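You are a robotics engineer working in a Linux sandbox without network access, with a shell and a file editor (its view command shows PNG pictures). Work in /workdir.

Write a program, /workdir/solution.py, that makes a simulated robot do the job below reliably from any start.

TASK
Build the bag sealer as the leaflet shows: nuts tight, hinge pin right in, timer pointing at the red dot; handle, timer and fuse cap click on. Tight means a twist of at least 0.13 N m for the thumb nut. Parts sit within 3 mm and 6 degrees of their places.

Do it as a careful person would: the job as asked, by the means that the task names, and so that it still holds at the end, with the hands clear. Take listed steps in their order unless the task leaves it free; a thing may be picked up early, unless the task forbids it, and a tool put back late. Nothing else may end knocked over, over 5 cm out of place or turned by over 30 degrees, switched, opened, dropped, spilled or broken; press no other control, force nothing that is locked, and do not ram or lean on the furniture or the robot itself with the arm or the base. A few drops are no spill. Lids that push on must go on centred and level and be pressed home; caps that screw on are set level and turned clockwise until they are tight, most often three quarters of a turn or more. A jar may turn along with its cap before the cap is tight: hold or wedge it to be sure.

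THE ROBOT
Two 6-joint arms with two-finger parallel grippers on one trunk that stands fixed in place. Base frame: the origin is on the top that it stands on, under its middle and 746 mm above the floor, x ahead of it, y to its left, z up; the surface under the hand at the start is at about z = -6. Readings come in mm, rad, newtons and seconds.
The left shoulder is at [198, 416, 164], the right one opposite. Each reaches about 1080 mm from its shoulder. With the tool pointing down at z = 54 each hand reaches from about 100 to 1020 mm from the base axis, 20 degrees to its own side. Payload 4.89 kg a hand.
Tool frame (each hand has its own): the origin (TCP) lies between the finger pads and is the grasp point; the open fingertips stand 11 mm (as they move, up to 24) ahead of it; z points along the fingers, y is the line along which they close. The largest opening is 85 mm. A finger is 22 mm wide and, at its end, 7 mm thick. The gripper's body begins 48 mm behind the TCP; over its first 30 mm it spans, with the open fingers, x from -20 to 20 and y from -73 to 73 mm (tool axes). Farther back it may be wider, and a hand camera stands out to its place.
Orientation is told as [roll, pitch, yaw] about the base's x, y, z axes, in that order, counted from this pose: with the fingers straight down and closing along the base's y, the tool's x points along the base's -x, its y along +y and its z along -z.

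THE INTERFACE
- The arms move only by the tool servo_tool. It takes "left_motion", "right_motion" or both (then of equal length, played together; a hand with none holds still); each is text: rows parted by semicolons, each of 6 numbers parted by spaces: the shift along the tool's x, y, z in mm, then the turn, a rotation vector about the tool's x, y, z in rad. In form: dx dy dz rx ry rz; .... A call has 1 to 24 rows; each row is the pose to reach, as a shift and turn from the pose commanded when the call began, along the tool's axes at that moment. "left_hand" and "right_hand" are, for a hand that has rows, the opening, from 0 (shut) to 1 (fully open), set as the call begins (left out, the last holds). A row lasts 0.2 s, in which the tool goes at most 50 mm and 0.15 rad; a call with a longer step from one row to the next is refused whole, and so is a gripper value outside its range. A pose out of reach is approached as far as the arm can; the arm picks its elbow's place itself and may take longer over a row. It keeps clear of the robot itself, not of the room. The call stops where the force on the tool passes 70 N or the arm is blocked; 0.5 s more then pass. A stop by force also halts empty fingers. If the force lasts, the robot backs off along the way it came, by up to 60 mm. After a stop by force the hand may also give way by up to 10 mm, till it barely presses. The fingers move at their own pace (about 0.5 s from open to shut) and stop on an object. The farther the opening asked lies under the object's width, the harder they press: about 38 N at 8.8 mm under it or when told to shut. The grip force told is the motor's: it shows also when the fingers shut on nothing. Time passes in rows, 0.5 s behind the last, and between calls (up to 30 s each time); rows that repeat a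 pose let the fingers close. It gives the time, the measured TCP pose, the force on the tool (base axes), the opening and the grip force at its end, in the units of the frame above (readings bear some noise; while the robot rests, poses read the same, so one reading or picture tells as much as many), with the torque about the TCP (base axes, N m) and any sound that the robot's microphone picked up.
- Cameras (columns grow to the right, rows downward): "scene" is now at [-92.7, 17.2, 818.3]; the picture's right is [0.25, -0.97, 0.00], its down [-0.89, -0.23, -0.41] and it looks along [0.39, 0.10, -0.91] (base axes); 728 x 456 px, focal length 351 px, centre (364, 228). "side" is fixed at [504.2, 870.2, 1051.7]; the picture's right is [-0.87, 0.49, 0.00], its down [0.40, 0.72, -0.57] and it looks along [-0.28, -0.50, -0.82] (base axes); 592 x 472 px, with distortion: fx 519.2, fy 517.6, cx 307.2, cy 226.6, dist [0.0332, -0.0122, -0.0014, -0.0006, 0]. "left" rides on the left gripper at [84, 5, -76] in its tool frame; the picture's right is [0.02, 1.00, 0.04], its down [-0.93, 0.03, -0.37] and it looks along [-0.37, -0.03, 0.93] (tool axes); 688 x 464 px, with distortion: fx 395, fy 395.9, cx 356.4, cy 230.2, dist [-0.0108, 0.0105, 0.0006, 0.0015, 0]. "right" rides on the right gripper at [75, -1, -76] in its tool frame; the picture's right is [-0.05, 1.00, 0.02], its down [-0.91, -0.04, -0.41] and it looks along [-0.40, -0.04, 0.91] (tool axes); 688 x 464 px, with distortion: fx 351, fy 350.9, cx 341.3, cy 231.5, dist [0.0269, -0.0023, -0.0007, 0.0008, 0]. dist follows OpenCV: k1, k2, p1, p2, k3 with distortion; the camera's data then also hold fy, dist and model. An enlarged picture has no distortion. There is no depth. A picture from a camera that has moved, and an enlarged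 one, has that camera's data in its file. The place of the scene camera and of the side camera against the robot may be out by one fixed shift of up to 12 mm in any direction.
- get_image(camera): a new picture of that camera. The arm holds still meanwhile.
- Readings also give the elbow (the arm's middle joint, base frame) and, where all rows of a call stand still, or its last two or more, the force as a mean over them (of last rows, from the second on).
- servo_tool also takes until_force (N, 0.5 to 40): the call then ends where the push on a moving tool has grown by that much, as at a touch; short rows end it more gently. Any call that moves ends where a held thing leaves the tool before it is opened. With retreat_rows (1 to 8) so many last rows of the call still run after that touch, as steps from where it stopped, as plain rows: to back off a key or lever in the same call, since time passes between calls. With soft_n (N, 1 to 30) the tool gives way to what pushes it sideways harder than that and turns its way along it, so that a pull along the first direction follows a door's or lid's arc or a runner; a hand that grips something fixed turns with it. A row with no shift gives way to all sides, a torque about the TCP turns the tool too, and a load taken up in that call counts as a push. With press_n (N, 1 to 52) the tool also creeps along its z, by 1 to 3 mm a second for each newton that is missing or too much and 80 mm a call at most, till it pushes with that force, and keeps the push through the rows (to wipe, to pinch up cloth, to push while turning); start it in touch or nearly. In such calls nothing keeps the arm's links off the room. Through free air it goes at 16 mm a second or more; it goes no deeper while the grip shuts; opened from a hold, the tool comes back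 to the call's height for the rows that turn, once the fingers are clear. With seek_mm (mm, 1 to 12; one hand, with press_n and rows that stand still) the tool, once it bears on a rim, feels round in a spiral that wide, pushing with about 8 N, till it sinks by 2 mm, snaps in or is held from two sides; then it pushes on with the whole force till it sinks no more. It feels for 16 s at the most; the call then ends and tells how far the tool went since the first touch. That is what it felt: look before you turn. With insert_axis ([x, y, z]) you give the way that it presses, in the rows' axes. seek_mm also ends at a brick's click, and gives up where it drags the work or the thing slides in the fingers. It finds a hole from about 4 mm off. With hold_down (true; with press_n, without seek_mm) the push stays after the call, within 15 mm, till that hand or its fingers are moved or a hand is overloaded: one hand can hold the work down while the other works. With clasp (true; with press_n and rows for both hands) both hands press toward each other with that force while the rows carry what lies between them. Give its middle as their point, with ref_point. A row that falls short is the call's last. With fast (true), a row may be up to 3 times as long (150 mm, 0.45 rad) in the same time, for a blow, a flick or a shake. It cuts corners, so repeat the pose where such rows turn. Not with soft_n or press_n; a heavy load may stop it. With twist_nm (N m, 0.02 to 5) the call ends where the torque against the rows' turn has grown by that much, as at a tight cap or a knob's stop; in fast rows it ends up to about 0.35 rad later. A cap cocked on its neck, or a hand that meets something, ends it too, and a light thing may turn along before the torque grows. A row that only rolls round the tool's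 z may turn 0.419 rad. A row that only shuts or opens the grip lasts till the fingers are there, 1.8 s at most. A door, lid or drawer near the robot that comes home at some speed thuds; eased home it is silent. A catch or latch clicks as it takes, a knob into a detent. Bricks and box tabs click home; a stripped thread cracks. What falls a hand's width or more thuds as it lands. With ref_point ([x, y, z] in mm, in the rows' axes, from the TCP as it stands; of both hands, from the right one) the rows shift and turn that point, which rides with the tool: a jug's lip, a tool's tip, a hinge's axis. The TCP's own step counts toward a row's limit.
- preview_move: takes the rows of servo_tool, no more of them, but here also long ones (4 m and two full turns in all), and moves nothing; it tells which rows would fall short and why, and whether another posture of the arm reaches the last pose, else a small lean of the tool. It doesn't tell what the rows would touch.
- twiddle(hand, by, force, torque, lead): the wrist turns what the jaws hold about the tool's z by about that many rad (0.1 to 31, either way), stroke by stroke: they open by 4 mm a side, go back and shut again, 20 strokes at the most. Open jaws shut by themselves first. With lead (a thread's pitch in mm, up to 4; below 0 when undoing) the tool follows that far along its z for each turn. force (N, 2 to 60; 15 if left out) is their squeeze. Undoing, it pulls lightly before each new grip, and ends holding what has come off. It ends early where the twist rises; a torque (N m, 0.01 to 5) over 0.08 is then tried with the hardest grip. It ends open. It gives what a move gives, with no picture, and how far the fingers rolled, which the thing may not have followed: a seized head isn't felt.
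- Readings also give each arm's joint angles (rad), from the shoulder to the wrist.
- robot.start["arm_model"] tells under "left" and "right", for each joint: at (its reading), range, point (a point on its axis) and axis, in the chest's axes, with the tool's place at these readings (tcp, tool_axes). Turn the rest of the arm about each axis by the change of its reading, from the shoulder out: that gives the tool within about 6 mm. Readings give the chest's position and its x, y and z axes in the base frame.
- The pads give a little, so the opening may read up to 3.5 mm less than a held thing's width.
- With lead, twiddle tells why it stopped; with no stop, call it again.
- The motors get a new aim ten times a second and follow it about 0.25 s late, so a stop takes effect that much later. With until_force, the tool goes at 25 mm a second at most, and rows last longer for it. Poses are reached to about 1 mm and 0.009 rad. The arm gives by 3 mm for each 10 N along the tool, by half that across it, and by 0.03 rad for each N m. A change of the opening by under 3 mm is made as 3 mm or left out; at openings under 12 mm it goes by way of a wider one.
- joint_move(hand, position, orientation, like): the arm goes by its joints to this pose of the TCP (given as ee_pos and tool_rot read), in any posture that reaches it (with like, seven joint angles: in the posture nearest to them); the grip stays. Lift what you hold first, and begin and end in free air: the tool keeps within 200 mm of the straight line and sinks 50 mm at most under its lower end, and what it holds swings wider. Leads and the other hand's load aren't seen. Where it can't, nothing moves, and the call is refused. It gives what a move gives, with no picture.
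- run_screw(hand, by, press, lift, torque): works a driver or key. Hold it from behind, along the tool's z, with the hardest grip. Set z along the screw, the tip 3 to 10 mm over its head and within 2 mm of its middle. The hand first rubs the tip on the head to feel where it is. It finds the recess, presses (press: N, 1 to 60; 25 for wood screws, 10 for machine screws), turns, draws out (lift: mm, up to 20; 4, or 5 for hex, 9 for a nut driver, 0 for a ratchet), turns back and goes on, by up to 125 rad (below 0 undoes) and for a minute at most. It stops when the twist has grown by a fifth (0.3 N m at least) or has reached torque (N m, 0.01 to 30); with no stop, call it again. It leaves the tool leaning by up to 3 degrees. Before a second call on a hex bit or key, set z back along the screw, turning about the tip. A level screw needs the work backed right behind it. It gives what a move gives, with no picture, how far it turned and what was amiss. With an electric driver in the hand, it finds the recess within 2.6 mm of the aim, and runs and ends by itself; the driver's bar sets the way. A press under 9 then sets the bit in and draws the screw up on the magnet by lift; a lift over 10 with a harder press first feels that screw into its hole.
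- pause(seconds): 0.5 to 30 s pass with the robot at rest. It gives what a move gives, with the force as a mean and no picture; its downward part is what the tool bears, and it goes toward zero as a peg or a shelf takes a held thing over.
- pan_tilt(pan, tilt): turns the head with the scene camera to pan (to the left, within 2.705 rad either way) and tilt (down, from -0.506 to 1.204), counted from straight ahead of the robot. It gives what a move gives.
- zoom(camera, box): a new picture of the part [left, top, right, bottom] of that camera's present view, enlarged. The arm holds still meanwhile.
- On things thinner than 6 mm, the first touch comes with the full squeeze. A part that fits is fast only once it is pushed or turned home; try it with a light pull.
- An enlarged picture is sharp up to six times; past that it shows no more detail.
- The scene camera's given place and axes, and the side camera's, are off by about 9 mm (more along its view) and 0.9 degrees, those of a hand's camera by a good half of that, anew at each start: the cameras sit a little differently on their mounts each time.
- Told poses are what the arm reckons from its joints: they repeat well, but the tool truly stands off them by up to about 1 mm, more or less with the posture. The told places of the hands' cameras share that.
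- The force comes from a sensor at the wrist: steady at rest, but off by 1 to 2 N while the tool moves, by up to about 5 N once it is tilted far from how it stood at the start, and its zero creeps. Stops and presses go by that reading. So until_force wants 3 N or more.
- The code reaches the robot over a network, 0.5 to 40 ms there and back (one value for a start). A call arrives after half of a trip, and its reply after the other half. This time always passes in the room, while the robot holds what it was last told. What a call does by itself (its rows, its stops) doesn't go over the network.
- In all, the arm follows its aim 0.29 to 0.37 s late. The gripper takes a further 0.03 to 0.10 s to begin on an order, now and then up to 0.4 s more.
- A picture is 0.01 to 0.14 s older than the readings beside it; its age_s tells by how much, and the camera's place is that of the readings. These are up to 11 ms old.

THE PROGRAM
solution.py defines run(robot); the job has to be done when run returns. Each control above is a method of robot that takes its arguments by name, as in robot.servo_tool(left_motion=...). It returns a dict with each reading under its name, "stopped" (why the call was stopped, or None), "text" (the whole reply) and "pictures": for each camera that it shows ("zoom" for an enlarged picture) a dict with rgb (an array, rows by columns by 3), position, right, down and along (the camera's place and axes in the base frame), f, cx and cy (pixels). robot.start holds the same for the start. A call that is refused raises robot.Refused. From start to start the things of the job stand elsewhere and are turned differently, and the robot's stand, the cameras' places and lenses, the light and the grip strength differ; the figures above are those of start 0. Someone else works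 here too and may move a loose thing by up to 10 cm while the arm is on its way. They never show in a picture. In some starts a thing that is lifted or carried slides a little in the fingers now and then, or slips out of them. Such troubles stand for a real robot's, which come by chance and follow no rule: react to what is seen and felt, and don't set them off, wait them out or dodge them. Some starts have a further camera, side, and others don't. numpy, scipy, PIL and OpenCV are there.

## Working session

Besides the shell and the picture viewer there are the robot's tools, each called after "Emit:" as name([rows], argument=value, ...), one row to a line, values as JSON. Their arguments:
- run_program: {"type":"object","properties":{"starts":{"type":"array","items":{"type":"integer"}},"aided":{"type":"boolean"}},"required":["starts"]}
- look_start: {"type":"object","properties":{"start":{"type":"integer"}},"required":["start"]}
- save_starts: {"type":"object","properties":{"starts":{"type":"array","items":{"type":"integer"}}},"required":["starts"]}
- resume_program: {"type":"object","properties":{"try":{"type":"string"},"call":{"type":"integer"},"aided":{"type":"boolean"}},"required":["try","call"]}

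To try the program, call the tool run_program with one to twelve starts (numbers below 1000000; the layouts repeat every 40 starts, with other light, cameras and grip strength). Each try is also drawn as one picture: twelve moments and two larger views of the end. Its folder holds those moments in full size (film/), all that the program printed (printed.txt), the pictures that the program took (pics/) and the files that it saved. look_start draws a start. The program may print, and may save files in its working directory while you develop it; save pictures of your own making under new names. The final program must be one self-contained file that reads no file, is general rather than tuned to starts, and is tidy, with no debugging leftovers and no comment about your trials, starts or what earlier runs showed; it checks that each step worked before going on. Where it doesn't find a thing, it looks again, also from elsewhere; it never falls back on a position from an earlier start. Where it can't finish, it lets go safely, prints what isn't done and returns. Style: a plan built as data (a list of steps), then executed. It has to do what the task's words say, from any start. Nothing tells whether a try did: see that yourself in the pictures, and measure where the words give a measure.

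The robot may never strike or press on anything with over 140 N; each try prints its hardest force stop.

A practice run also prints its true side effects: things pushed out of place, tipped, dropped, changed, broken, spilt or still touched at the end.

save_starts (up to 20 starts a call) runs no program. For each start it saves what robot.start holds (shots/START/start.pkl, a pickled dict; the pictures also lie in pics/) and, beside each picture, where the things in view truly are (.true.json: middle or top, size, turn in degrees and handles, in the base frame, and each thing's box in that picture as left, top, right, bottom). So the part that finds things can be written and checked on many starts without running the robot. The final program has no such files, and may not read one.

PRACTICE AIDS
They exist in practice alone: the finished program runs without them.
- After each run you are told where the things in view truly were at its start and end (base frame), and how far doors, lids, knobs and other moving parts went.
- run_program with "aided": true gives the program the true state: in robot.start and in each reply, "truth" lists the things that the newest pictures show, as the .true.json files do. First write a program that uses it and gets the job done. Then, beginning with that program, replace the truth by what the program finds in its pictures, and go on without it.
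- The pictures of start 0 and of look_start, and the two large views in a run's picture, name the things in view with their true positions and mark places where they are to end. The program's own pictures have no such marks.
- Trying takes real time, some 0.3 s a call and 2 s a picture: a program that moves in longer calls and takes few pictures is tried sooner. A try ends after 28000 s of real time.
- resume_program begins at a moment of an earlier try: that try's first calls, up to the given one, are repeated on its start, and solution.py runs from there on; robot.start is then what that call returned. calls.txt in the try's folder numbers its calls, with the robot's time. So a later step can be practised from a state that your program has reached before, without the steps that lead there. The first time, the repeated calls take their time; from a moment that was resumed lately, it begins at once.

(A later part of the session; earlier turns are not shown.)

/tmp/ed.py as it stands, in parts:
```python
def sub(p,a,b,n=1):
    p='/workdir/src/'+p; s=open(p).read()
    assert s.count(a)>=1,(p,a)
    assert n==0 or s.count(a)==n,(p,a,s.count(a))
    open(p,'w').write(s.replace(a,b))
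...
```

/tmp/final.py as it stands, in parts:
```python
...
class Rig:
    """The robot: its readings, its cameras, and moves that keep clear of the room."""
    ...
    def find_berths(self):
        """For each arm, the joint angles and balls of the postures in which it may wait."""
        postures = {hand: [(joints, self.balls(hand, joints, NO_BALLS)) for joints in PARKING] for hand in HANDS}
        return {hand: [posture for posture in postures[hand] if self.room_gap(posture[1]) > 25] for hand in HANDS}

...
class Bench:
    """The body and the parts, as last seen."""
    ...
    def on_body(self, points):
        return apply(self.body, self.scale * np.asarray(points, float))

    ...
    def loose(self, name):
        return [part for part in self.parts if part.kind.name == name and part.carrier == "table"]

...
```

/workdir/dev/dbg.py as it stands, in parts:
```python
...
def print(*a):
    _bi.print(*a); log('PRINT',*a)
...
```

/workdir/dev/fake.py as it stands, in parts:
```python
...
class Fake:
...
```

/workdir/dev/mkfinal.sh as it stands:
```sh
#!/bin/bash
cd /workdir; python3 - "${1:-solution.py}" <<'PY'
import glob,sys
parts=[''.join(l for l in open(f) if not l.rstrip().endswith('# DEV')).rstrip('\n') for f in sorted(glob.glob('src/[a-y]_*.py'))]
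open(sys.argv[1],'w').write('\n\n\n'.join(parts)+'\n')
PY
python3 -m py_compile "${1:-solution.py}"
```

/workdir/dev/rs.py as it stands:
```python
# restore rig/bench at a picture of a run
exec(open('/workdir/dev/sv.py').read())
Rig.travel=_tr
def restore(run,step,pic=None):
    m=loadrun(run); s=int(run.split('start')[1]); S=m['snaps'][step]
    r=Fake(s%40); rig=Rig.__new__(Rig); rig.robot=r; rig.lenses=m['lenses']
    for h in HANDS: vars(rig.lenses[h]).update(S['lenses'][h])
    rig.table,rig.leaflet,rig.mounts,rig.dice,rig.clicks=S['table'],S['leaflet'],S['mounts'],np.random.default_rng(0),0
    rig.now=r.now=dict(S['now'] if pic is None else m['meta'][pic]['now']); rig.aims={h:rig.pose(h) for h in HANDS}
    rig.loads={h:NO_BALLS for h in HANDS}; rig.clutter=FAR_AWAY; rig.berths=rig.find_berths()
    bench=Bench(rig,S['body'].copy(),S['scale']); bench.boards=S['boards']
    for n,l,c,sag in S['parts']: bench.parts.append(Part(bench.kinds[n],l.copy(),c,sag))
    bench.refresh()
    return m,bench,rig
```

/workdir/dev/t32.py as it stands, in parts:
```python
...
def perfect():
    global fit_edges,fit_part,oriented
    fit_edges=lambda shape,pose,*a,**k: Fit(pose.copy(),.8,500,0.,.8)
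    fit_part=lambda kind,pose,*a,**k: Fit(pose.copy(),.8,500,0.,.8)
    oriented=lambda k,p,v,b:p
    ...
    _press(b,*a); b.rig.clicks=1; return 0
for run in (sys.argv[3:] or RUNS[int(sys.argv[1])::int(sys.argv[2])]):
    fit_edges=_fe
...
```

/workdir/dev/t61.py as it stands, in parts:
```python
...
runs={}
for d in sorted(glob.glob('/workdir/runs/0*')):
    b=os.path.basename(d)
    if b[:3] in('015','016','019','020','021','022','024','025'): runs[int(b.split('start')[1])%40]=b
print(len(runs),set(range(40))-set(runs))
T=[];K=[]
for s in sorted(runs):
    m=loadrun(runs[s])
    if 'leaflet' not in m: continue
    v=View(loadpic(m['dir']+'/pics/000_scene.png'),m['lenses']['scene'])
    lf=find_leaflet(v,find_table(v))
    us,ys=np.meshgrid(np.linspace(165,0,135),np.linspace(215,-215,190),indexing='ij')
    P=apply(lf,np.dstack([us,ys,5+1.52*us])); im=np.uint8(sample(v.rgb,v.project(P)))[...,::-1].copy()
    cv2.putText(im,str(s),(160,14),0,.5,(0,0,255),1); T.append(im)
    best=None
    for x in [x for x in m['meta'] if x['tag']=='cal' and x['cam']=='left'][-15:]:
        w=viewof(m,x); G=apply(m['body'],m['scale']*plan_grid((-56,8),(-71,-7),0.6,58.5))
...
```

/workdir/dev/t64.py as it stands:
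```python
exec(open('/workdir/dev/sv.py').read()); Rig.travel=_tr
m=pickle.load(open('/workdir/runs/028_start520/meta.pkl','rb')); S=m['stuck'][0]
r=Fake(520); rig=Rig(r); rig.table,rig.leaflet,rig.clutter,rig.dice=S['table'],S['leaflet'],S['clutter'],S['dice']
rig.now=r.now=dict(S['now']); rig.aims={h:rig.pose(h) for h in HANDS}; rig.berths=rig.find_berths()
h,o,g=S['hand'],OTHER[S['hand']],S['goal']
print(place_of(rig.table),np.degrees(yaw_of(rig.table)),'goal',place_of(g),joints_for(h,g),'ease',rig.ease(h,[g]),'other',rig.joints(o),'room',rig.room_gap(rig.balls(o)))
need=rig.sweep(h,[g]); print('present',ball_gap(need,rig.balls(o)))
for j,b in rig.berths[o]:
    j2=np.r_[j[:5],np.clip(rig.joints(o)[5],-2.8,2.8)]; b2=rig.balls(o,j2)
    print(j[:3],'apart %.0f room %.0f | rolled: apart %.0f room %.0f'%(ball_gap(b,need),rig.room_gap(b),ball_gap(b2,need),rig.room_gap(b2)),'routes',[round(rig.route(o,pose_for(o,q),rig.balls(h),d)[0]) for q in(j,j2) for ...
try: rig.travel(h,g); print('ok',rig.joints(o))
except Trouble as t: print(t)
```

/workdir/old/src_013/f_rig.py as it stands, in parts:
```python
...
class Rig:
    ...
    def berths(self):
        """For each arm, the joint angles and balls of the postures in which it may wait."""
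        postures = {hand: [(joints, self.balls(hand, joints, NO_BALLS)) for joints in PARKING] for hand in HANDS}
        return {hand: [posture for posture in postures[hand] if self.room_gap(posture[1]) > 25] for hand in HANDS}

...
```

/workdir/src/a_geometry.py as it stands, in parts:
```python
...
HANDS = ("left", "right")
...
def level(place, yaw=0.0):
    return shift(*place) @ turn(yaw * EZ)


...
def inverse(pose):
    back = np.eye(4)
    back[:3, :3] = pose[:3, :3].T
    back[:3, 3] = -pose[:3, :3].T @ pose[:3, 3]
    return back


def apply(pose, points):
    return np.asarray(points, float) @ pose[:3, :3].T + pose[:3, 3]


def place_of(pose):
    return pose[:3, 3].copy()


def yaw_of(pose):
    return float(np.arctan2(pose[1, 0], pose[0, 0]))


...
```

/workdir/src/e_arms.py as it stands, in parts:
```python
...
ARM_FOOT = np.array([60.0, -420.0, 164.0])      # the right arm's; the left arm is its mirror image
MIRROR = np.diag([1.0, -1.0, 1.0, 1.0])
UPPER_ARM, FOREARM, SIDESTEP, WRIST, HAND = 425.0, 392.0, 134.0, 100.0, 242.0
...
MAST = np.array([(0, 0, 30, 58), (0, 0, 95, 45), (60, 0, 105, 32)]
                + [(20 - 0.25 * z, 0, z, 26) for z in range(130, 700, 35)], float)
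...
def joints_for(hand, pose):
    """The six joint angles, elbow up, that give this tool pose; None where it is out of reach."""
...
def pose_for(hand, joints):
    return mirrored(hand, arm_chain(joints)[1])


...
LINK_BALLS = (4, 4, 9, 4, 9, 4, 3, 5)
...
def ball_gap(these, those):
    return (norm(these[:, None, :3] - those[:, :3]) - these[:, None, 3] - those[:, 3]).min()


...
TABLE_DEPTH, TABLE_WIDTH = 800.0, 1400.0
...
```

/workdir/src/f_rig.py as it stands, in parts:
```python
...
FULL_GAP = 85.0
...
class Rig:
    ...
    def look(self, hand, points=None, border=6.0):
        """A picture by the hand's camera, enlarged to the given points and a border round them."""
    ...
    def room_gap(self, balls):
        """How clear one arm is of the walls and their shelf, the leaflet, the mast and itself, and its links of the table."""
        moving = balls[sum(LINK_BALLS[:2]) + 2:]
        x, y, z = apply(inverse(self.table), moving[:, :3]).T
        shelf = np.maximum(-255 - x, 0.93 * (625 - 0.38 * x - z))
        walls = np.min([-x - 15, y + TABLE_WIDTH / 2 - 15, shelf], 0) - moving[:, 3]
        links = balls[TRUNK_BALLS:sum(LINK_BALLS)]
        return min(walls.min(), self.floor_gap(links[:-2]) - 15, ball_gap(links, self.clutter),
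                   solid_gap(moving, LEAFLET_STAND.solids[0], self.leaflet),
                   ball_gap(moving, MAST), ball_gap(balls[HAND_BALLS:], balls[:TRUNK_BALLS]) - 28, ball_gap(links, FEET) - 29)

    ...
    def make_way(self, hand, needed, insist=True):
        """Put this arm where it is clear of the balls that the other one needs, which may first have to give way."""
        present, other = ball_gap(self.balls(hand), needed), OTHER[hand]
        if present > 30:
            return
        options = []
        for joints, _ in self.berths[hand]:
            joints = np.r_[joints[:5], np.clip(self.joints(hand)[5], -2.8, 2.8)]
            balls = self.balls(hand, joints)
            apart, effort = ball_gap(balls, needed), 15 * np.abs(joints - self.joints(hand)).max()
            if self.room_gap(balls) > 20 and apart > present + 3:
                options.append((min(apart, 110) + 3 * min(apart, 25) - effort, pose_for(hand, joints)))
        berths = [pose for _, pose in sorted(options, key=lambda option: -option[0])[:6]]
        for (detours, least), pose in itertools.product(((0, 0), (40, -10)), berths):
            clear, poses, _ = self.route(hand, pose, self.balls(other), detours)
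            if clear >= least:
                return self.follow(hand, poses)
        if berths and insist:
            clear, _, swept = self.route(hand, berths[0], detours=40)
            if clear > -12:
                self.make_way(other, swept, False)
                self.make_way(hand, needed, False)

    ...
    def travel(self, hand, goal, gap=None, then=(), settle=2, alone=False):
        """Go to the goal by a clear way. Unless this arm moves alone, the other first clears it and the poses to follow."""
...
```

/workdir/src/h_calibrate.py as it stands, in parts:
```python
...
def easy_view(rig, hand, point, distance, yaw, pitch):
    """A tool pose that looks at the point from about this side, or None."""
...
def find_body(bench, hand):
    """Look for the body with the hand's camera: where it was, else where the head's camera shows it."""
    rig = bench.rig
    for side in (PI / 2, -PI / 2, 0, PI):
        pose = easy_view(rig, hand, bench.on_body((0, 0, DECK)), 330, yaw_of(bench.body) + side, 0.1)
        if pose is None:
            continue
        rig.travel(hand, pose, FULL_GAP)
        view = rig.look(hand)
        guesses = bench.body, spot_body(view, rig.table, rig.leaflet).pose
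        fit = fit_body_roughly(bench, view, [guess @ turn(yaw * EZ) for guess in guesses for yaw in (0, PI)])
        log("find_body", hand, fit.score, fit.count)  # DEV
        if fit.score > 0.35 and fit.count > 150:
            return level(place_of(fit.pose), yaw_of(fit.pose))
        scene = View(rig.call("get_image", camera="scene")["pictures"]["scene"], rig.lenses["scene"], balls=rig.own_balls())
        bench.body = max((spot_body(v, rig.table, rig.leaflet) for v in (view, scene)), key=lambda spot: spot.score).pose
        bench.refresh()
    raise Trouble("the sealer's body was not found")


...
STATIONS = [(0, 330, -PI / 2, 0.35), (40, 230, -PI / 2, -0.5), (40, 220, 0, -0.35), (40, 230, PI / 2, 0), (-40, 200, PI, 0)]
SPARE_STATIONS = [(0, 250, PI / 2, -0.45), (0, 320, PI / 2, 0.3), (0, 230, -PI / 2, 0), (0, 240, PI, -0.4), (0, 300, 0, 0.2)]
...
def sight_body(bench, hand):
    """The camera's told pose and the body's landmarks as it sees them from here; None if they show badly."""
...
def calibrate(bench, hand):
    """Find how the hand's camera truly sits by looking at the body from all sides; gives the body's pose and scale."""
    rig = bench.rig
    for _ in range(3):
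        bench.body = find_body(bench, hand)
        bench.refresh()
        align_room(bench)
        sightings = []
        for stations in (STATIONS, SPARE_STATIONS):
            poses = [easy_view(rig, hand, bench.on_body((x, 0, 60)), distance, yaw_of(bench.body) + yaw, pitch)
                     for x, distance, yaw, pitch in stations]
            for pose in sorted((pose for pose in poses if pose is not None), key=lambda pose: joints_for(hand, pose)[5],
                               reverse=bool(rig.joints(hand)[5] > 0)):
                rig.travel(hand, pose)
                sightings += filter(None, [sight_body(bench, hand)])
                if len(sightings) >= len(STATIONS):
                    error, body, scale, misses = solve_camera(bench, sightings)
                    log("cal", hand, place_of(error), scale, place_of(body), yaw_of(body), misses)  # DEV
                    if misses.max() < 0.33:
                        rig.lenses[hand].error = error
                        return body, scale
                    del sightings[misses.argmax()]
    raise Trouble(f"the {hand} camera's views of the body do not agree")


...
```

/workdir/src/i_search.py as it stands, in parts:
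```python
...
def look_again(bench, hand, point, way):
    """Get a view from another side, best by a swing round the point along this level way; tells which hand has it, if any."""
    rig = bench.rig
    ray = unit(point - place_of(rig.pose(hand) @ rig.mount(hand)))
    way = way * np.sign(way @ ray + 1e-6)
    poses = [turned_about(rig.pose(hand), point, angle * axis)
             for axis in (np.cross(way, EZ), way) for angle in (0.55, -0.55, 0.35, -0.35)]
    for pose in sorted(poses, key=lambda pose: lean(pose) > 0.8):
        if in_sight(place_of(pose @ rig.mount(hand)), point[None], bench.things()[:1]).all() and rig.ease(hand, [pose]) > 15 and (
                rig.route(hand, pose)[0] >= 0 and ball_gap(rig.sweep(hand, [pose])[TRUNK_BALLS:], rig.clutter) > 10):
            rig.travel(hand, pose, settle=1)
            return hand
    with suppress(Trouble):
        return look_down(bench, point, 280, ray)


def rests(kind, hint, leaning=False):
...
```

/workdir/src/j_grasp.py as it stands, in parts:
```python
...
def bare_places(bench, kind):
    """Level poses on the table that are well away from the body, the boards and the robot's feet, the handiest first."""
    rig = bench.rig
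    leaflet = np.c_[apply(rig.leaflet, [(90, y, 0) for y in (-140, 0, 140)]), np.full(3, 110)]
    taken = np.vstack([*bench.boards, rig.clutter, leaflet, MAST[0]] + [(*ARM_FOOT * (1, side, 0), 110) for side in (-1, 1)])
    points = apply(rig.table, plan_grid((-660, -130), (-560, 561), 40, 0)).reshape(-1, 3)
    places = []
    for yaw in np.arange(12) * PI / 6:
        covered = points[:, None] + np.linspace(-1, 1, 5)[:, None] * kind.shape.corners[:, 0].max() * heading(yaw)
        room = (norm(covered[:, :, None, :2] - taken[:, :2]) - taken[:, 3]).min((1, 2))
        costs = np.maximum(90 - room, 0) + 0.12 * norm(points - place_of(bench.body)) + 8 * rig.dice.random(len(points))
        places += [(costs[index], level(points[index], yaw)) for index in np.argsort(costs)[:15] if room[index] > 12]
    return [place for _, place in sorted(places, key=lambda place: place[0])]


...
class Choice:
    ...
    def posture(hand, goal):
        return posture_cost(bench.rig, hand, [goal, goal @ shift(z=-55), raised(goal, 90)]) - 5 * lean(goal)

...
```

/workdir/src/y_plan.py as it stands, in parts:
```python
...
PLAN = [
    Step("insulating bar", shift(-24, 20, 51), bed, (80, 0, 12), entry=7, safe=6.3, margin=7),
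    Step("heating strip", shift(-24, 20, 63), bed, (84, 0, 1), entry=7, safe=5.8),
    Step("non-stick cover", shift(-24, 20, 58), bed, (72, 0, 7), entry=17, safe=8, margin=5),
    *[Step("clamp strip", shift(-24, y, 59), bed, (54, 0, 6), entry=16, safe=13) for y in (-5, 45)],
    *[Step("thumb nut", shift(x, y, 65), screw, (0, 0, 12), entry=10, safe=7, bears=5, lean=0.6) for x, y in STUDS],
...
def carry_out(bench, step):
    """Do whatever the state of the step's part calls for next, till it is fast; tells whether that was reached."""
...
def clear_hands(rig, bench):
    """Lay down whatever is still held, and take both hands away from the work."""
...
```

```bash
cd /workdir/dev; sed -n 44,75p ../src/e_arms.py; cat > t65.py <<'EOF'
exec(open('/workdir/dev/sv.py').read()); Rig.travel=_tr
rig=Rig(Fake(520)); R={}
for f in sorted(glob.glob('/workdir/runs/0[12]*/meta.pkl')):
    m=pickle.load(open(f,'rb')); s=int(f.split('start')[1].split('/')[0])
    if 'stuck' in m: m=m['stuck'][0]
    if 'leaflet' in m and f.split('/')[3]>='013':
        rig.table,rig.leaflet=m['table'],m['leaflet']; B=rig.find_berths()
        R.setdefault(s%40,{})[s]=(round(apply(inverse(rig.table),ARM_FOOT)[1]+700),len(B['right']),len(B['left']))
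for k in sorted(R,key=lambda k:min(R[k].values()))[:14]: print(k,R[k])
EOF
python3 t65.py
```

```text
    ahead = np.cos(tilt) * side + np.sin(tilt) * np.cross(side, link)
    links = [(ARM_FOOT - 140 * EZ, ARM_FOOT + 15 * EZ, 72), (ARM_FOOT, ARM_FOOT + 155 * side, 66),
             (ARM_FOOT + 138 * side, elbow + 138 * side, 50), (elbow + 155 * side, elbow, 68),
             (elbow + 7 * side, knuckle + 7 * side, 44), (knuckle - 12 * side, knuckle + SIDESTEP * side, 48),
             (wrist - 118 * link, wrist, 48), (wrist - 18 * ahead, wrist + 150 * ahead, 46)]
    return links, frame(wrist + HAND * ahead, -np.cos(roll) * link - np.sin(roll) * np.cross(ahead, link), ahead)


def pose_for(hand, joints):
    return mirrored(hand, arm_chain(joints)[1])


NO_BALLS = np.zeros((0, 4))
LINK_BALLS = (4, 4, 9, 4, 9, 4, 3, 5)
TRUNK_BALLS = sum(LINK_BALLS[:3])
HAND_BALLS = sum(LINK_BALLS[:6])


def arm_balls(hand, joints, extras):
    """Balls (x, y, z, radius) that cover the arm, and the extras that are given in the tool's frame."""
    links, tool = arm_chain(joints)
    balls = np.vstack([np.linspace([*a, r], [*b, r], n) for (a, b, r), n in zip(links, LINK_BALLS)])
    if hand == "left":
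        balls[:, 1] *= -1
    return np.vstack([balls, np.c_[apply(mirrored(hand, tool), extras[:, :3]), extras[:, 3]]])


def ball_gap(these, those):
    return (norm(these[:, None, :3] - those[:, :3]) - these[:, None, 3] - those[:, 3]).min()


def solid_gap(balls, planes, pose):
30 {310: (140, 5, 33), 430: (103, 1, 32), 470: (82, 1, 32)}
0 {240: (123, 5, 35), 400: (83, 1, 35), 520: (88, 1, 33)}
25 {145: (119, 5, 39), 425: (140, 8, 37)}
28 {28: (131, 5, 37), 428: (131, 5, 37)}
26 {306: (155, 6, 38), 426: (133, 4, 40)}
19 {219: (143, 8, 40), 259: (150, 9, 40), 459: (164, 11, 40)}
1 {201: (160, 9, 40), 441: (166, 11, 40)}
20 {300: (170, 8, 40), 420: (163, 8, 40)}
11 {11: (163, 11, 40), 451: (203, 14, 40)}
24 {24: (171, 10, 39)}
5 {205: (172, 10, 35), 245: (188, 12, 33), 445: (191, 12, 33)}
37 {237: (200, 9, 32), 277: (225, 10, 31), 477: (173, 6, 31)}
8 {208: (255, 15, 35), 448: (267, 15, 34), 488: (270, 15, 35)}
36 {436: (258, 15, 35), 476: (262, 15, 36)}
```

```bash
cd /workdir; python3 - <<'EOF'
import sys; sys.path.insert(0,'/workdir/dev')
from ed import *
sub('e_arms.py','''MIRROR = np.diag''','''FOOT_PLATE = 110.0                              # how far the plate under it reaches, so no wall can be nearer
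MIRROR = np.diag''',1)
sub('f_rig.py','''        moving = balls[sum(LINK_BALLS[:2]) + 2:]
        x, y, z = apply(inverse(self.table), moving[:, :3]).T
''','''        moving, back = balls[sum(LINK_BALLS[:2]) + 2:], inverse(self.table)
        x, y, z = apply(back, moving[:, :3]).T
        side_wall = min(-TABLE_WIDTH / 2, apply(back, ARM_FOOT)[1] - FOOT_PLATE - 5)
''',1)
sub('f_rig.py','''y + TABLE_WIDTH / 2 - 15, shelf''','''y - side_wall - 15, shelf''',1)
sub('j_grasp.py','''    taken = np.vstack([*bench.boards, rig.clutter, leaflet, MAST[0]] + [(*ARM_FOOT * (1, side, 0), 110) for side in (-1, 1)])
''','''    feet = [(*ARM_FOOT * (1, side, 0), FOOT_PLATE) for side in (-1, 1)]
    taken = np.vstack([*bench.boards, rig.clutter, leaflet, MAST[0], feet])
''',1)
sub('f_rig.py','''        for joints, _ in self.berths[hand]:
            joints = np.r_[joints[:5], np.clip(self.joints(hand)[5], -2.8, 2.8)]
            balls = self.balls(hand, joints)
            apart, effort = ball_gap(balls, needed), 15 * np.abs(joints - self.joints(hand)).max()
            if self.room_gap(balls) > 20 and apart > present + 3:
                options.append((min(apart, 110) + 3 * min(apart, 25) - effort, pose_for(hand, joints)))
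''','''        for posture, _ in self.berths[hand]:
            for joints in (np.r_[posture[:5], np.clip(self.joints(hand)[5], -2.8, 2.8)], posture):
                balls = self.balls(hand, joints)
                apart, effort = ball_gap(balls, needed), 15 * np.abs(joints - self.joints(hand)).max()
                if self.room_gap(balls) > 20 and apart > present + 3:
                    options.append((min(apart, 110) + 3 * min(apart, 25) - effort, pose_for(hand, joints)))
                    if apart > 30:      # the wrist need not be turned back
                        break
''',1)
sub('h_calibrate.py','''                rig.travel(hand, pose)
                sightings += filter(None, [sight_body(bench, hand)])
''','''                with suppress(Trouble):
                    rig.travel(hand, pose)
                    sightings += filter(None, [sight_body(bench, hand)])
''',1)
sub('h_calibrate.py','''        if pose is None:
            continue
        rig.travel(hand, pose, FULL_GAP)
        view = rig.look(hand)
''','''        if pose is None:
            continue
        try:
            rig.travel(hand, pose, FULL_GAP)
        except Trouble:
            continue
        view = rig.look(hand)
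''',1)
EOF
cd dev; python3 t64.py; python3 t65.py | head -3
cat > t66.py <<'EOF'
# all calibration stations, kinematically, for many starts
exec(open('/workdir/dev/sv.py').read()); Rig.travel=_tr
fs=[f for f in sorted(glob.glob('/workdir/runs/02[0-58]*/meta.pkl'))]; n=bad=0
for f in fs[int(sys.argv[1])::2]:
    m=pickle.load(open(f,'rb')); s=int(f.split('start')[1].split('/')[0])
    if 'stuck' in m: m=dict(m['stuck'][0],body=level((273.5,156.8,-6),0.703),scale=.945)
    if 'leaflet' not in m: continue
    rig=Rig(Fake(s%40)); rig.table,rig.leaflet=m['table'],m['leaflet']; bench=Bench(rig,m['body'],m['scale']); rig.berths=rig.find_berths(); got=[]
    for hand in HANDS[::-1]:
        k=0
        for stations in (STATIONS,SPARE_STATIONS):
            poses=[easy_view(rig,hand,bench.on_body((x,0,60)),d,yaw_of(bench.body)+yaw,p) for x,d,yaw,p in stations]
            for pose in sorted((p for p in poses if p is not None),key=lambda p:joints_for(hand,p)[5],reverse=bool(rig.joints(hand)[5]>0)):
                n+=1
                try: rig.travel(hand,pose); k+=1
                except Trouble as t: bad+=1; print(s,hand,t)
        got.append(k)
    if min(got)<8: print(s,got)
print(n,bad)
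EOF
(timeout 560 python3 -u t66.py 0 > /tmp/a.txt 2>&1 & timeout 560 python3 -u t66.py 1 > /tmp/b.txt 2>&1; wait); cat /tmp/a.txt /tmp/b.txt
```

```text
[708.48 117.21  -3.75] -7.0 goal [357.97 170.14 168.88] [ 0.26  0.01  1.98  1.56  1.44 -2.87] ease 40.0 other [0.6  0.25 1.5  1.75 1.57 2.17] room 66.26857836541721
present -9.64400132533082
[0.05 0.   1.75] apart 324 room 32 | rolled: apart 308 room 32 routes [10, 10, 10, 10]
[0.3  0.   1.75] apart 206 room 32 | rolled: apart 168 room 32 routes [12, 12, 12, 12]
[0.6  0.   1.75] apart 105 room 32 | rolled: apart 58 room 32 routes [12, 12, 12, 12]
[0.6  0.25 1.5 ] apart 38 room 73 | rolled: apart -10 room 66 routes [47, 47, 46, 46]
ok [ 0.3  -0.    1.75  1.75  1.57  2.17]
30 {310: (140, 5, 33), 430: (103, 4, 32), 470: (82, 4, 32)}
0 {240: (123, 5, 35), 400: (83, 5, 35), 520: (88, 4, 33)}
25 {145: (119, 5, 39), 425: (140, 8, 37)}
520 0
500 0
```

```bash
cd /workdir/dev; python3 - <<'EOF'
s=open('t32.py').read(); head=s[:s.index('for run in (sys.argv')].replace("sv.py","rs.py")
open('t67.py','w').write(head+'''
runs={}
for d in sorted(glob.glob('/workdir/runs/0*')):
    b=os.path.basename(d)
    if b[:3] in('016','019','020','021','022','024','025') and 0 in pickle.load(open(d+'/meta.pkl','rb')).get('snaps',{}): runs[int(b.split('start')[1])%40]=b
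perfect(); seed=int(sys.argv[3])
for k in (list(map(int,sys.argv[4:])) or sorted(runs)[int(sys.argv[1])::int(sys.argv[2])]):
    m,bench,rig=restore(runs[k],0); g=np.random.default_rng(100*seed+k)
    rig.table=rig.table@level((*g.normal(0,(14,25)),0),g.normal(0,.02)); rig.leaflet=rig.leaflet@level((*g.normal(0,8,2),0),g.normal(0,.02)); rig.berths=rig.find_berths(); rig.dice=g; out=[]; t0=time.time()
    for st in PLAN:
        if not bench.loose(st.name): out.append('-'); continue
        if st.on and not any(p.kind.name==st.on and p.carrier=='body' for p in bench.parts): continue
        out.append('.' if carry_out(bench,st) else 'FAIL('+st.name+')')
    clear_hands(rig,bench); print(k,runs[k],''.join(out),round(time.time()-t0),[round(place_of(rig.pose(h))[2]) for h in HANDS],flush=True)
''')
EOF
(python3 -u t67.py 0 2 1 2>&1 | uniq -c > /tmp/a.txt & python3 -u t67.py 1 2 1 2>&1 | uniq -c > /tmp/b.txt; wait); cat /tmp/a.txt /tmp/b.txt
```

```text
Still running in the background as job /tmp/bash_jobs.1000/9aa6dc63347c (pid 24897).
```

```bash
cat /tmp/a.txt /tmp/b.txt | grep -v " \.\{15\} " | cut -c1-150; cat /tmp/a.txt /tmp/b.txt | grep -c " \.\{15\} "
```

```text
      1 fuse cap: the arms are in each other's way
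36
```

```bash
cd /workdir/dev; ( (for s in 2 3 4 5; do python3 -u t67.py 0 1 $s 0 25; done) 2>&1 | uniq -c > /tmp/a.txt & (for s in 2 3 4 5; do python3 -u t67.py 0 1 $s 30 26; done) 2>&1 | uniq -c > /tmp/b.txt; wait); cat /tmp/a.txt /tmp/b.txt | cut -c1-120; ./mkfinal.sh; cd ..; grep -c "DEV\|[^.]log(" solution.py; md5sum solution.py; cp solution.py old/final_b.py; diff old/final_a.py solution.py | grep -c "^>"
```

```text
      1 0 021_start400 ............... 28 [297, 277]
      1 25 021_start425 ............... 21 [277, 297]
      1 0 021_start400 ............... 26 [297, 297]
      1 25 021_start425 ............... 21 [264, 297]
      1 0 021_start400 ............... 26 [297, 297]
      1 25 021_start425 ............... 25 [297, 277]
      1 0 021_start400 ............... 26 [297, 297]
      1 25 021_start425 ............... 21 [277, 277]
      1 30 024_start470 ............... 26 [277, 297]
      1 26 021_start426 ............... 28 [297, 214]
      1 30 024_start470 ............... 24 [297, 297]
      1 26 021_start426 ............... 33 [277, 297]
      1 30 024_start470 ............... 26 [264, 297]
      1 26 021_start426 ............... 29 [297, 297]
      1 30 024_start470 ............... 25 [277, 297]
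      2 pressure arm: the arms are in each other's way
      1 26 021_start426 ............... 62 [277, 297]
0
b8e97c956bd4721a638aebd614991ca0  solution.py
22
```

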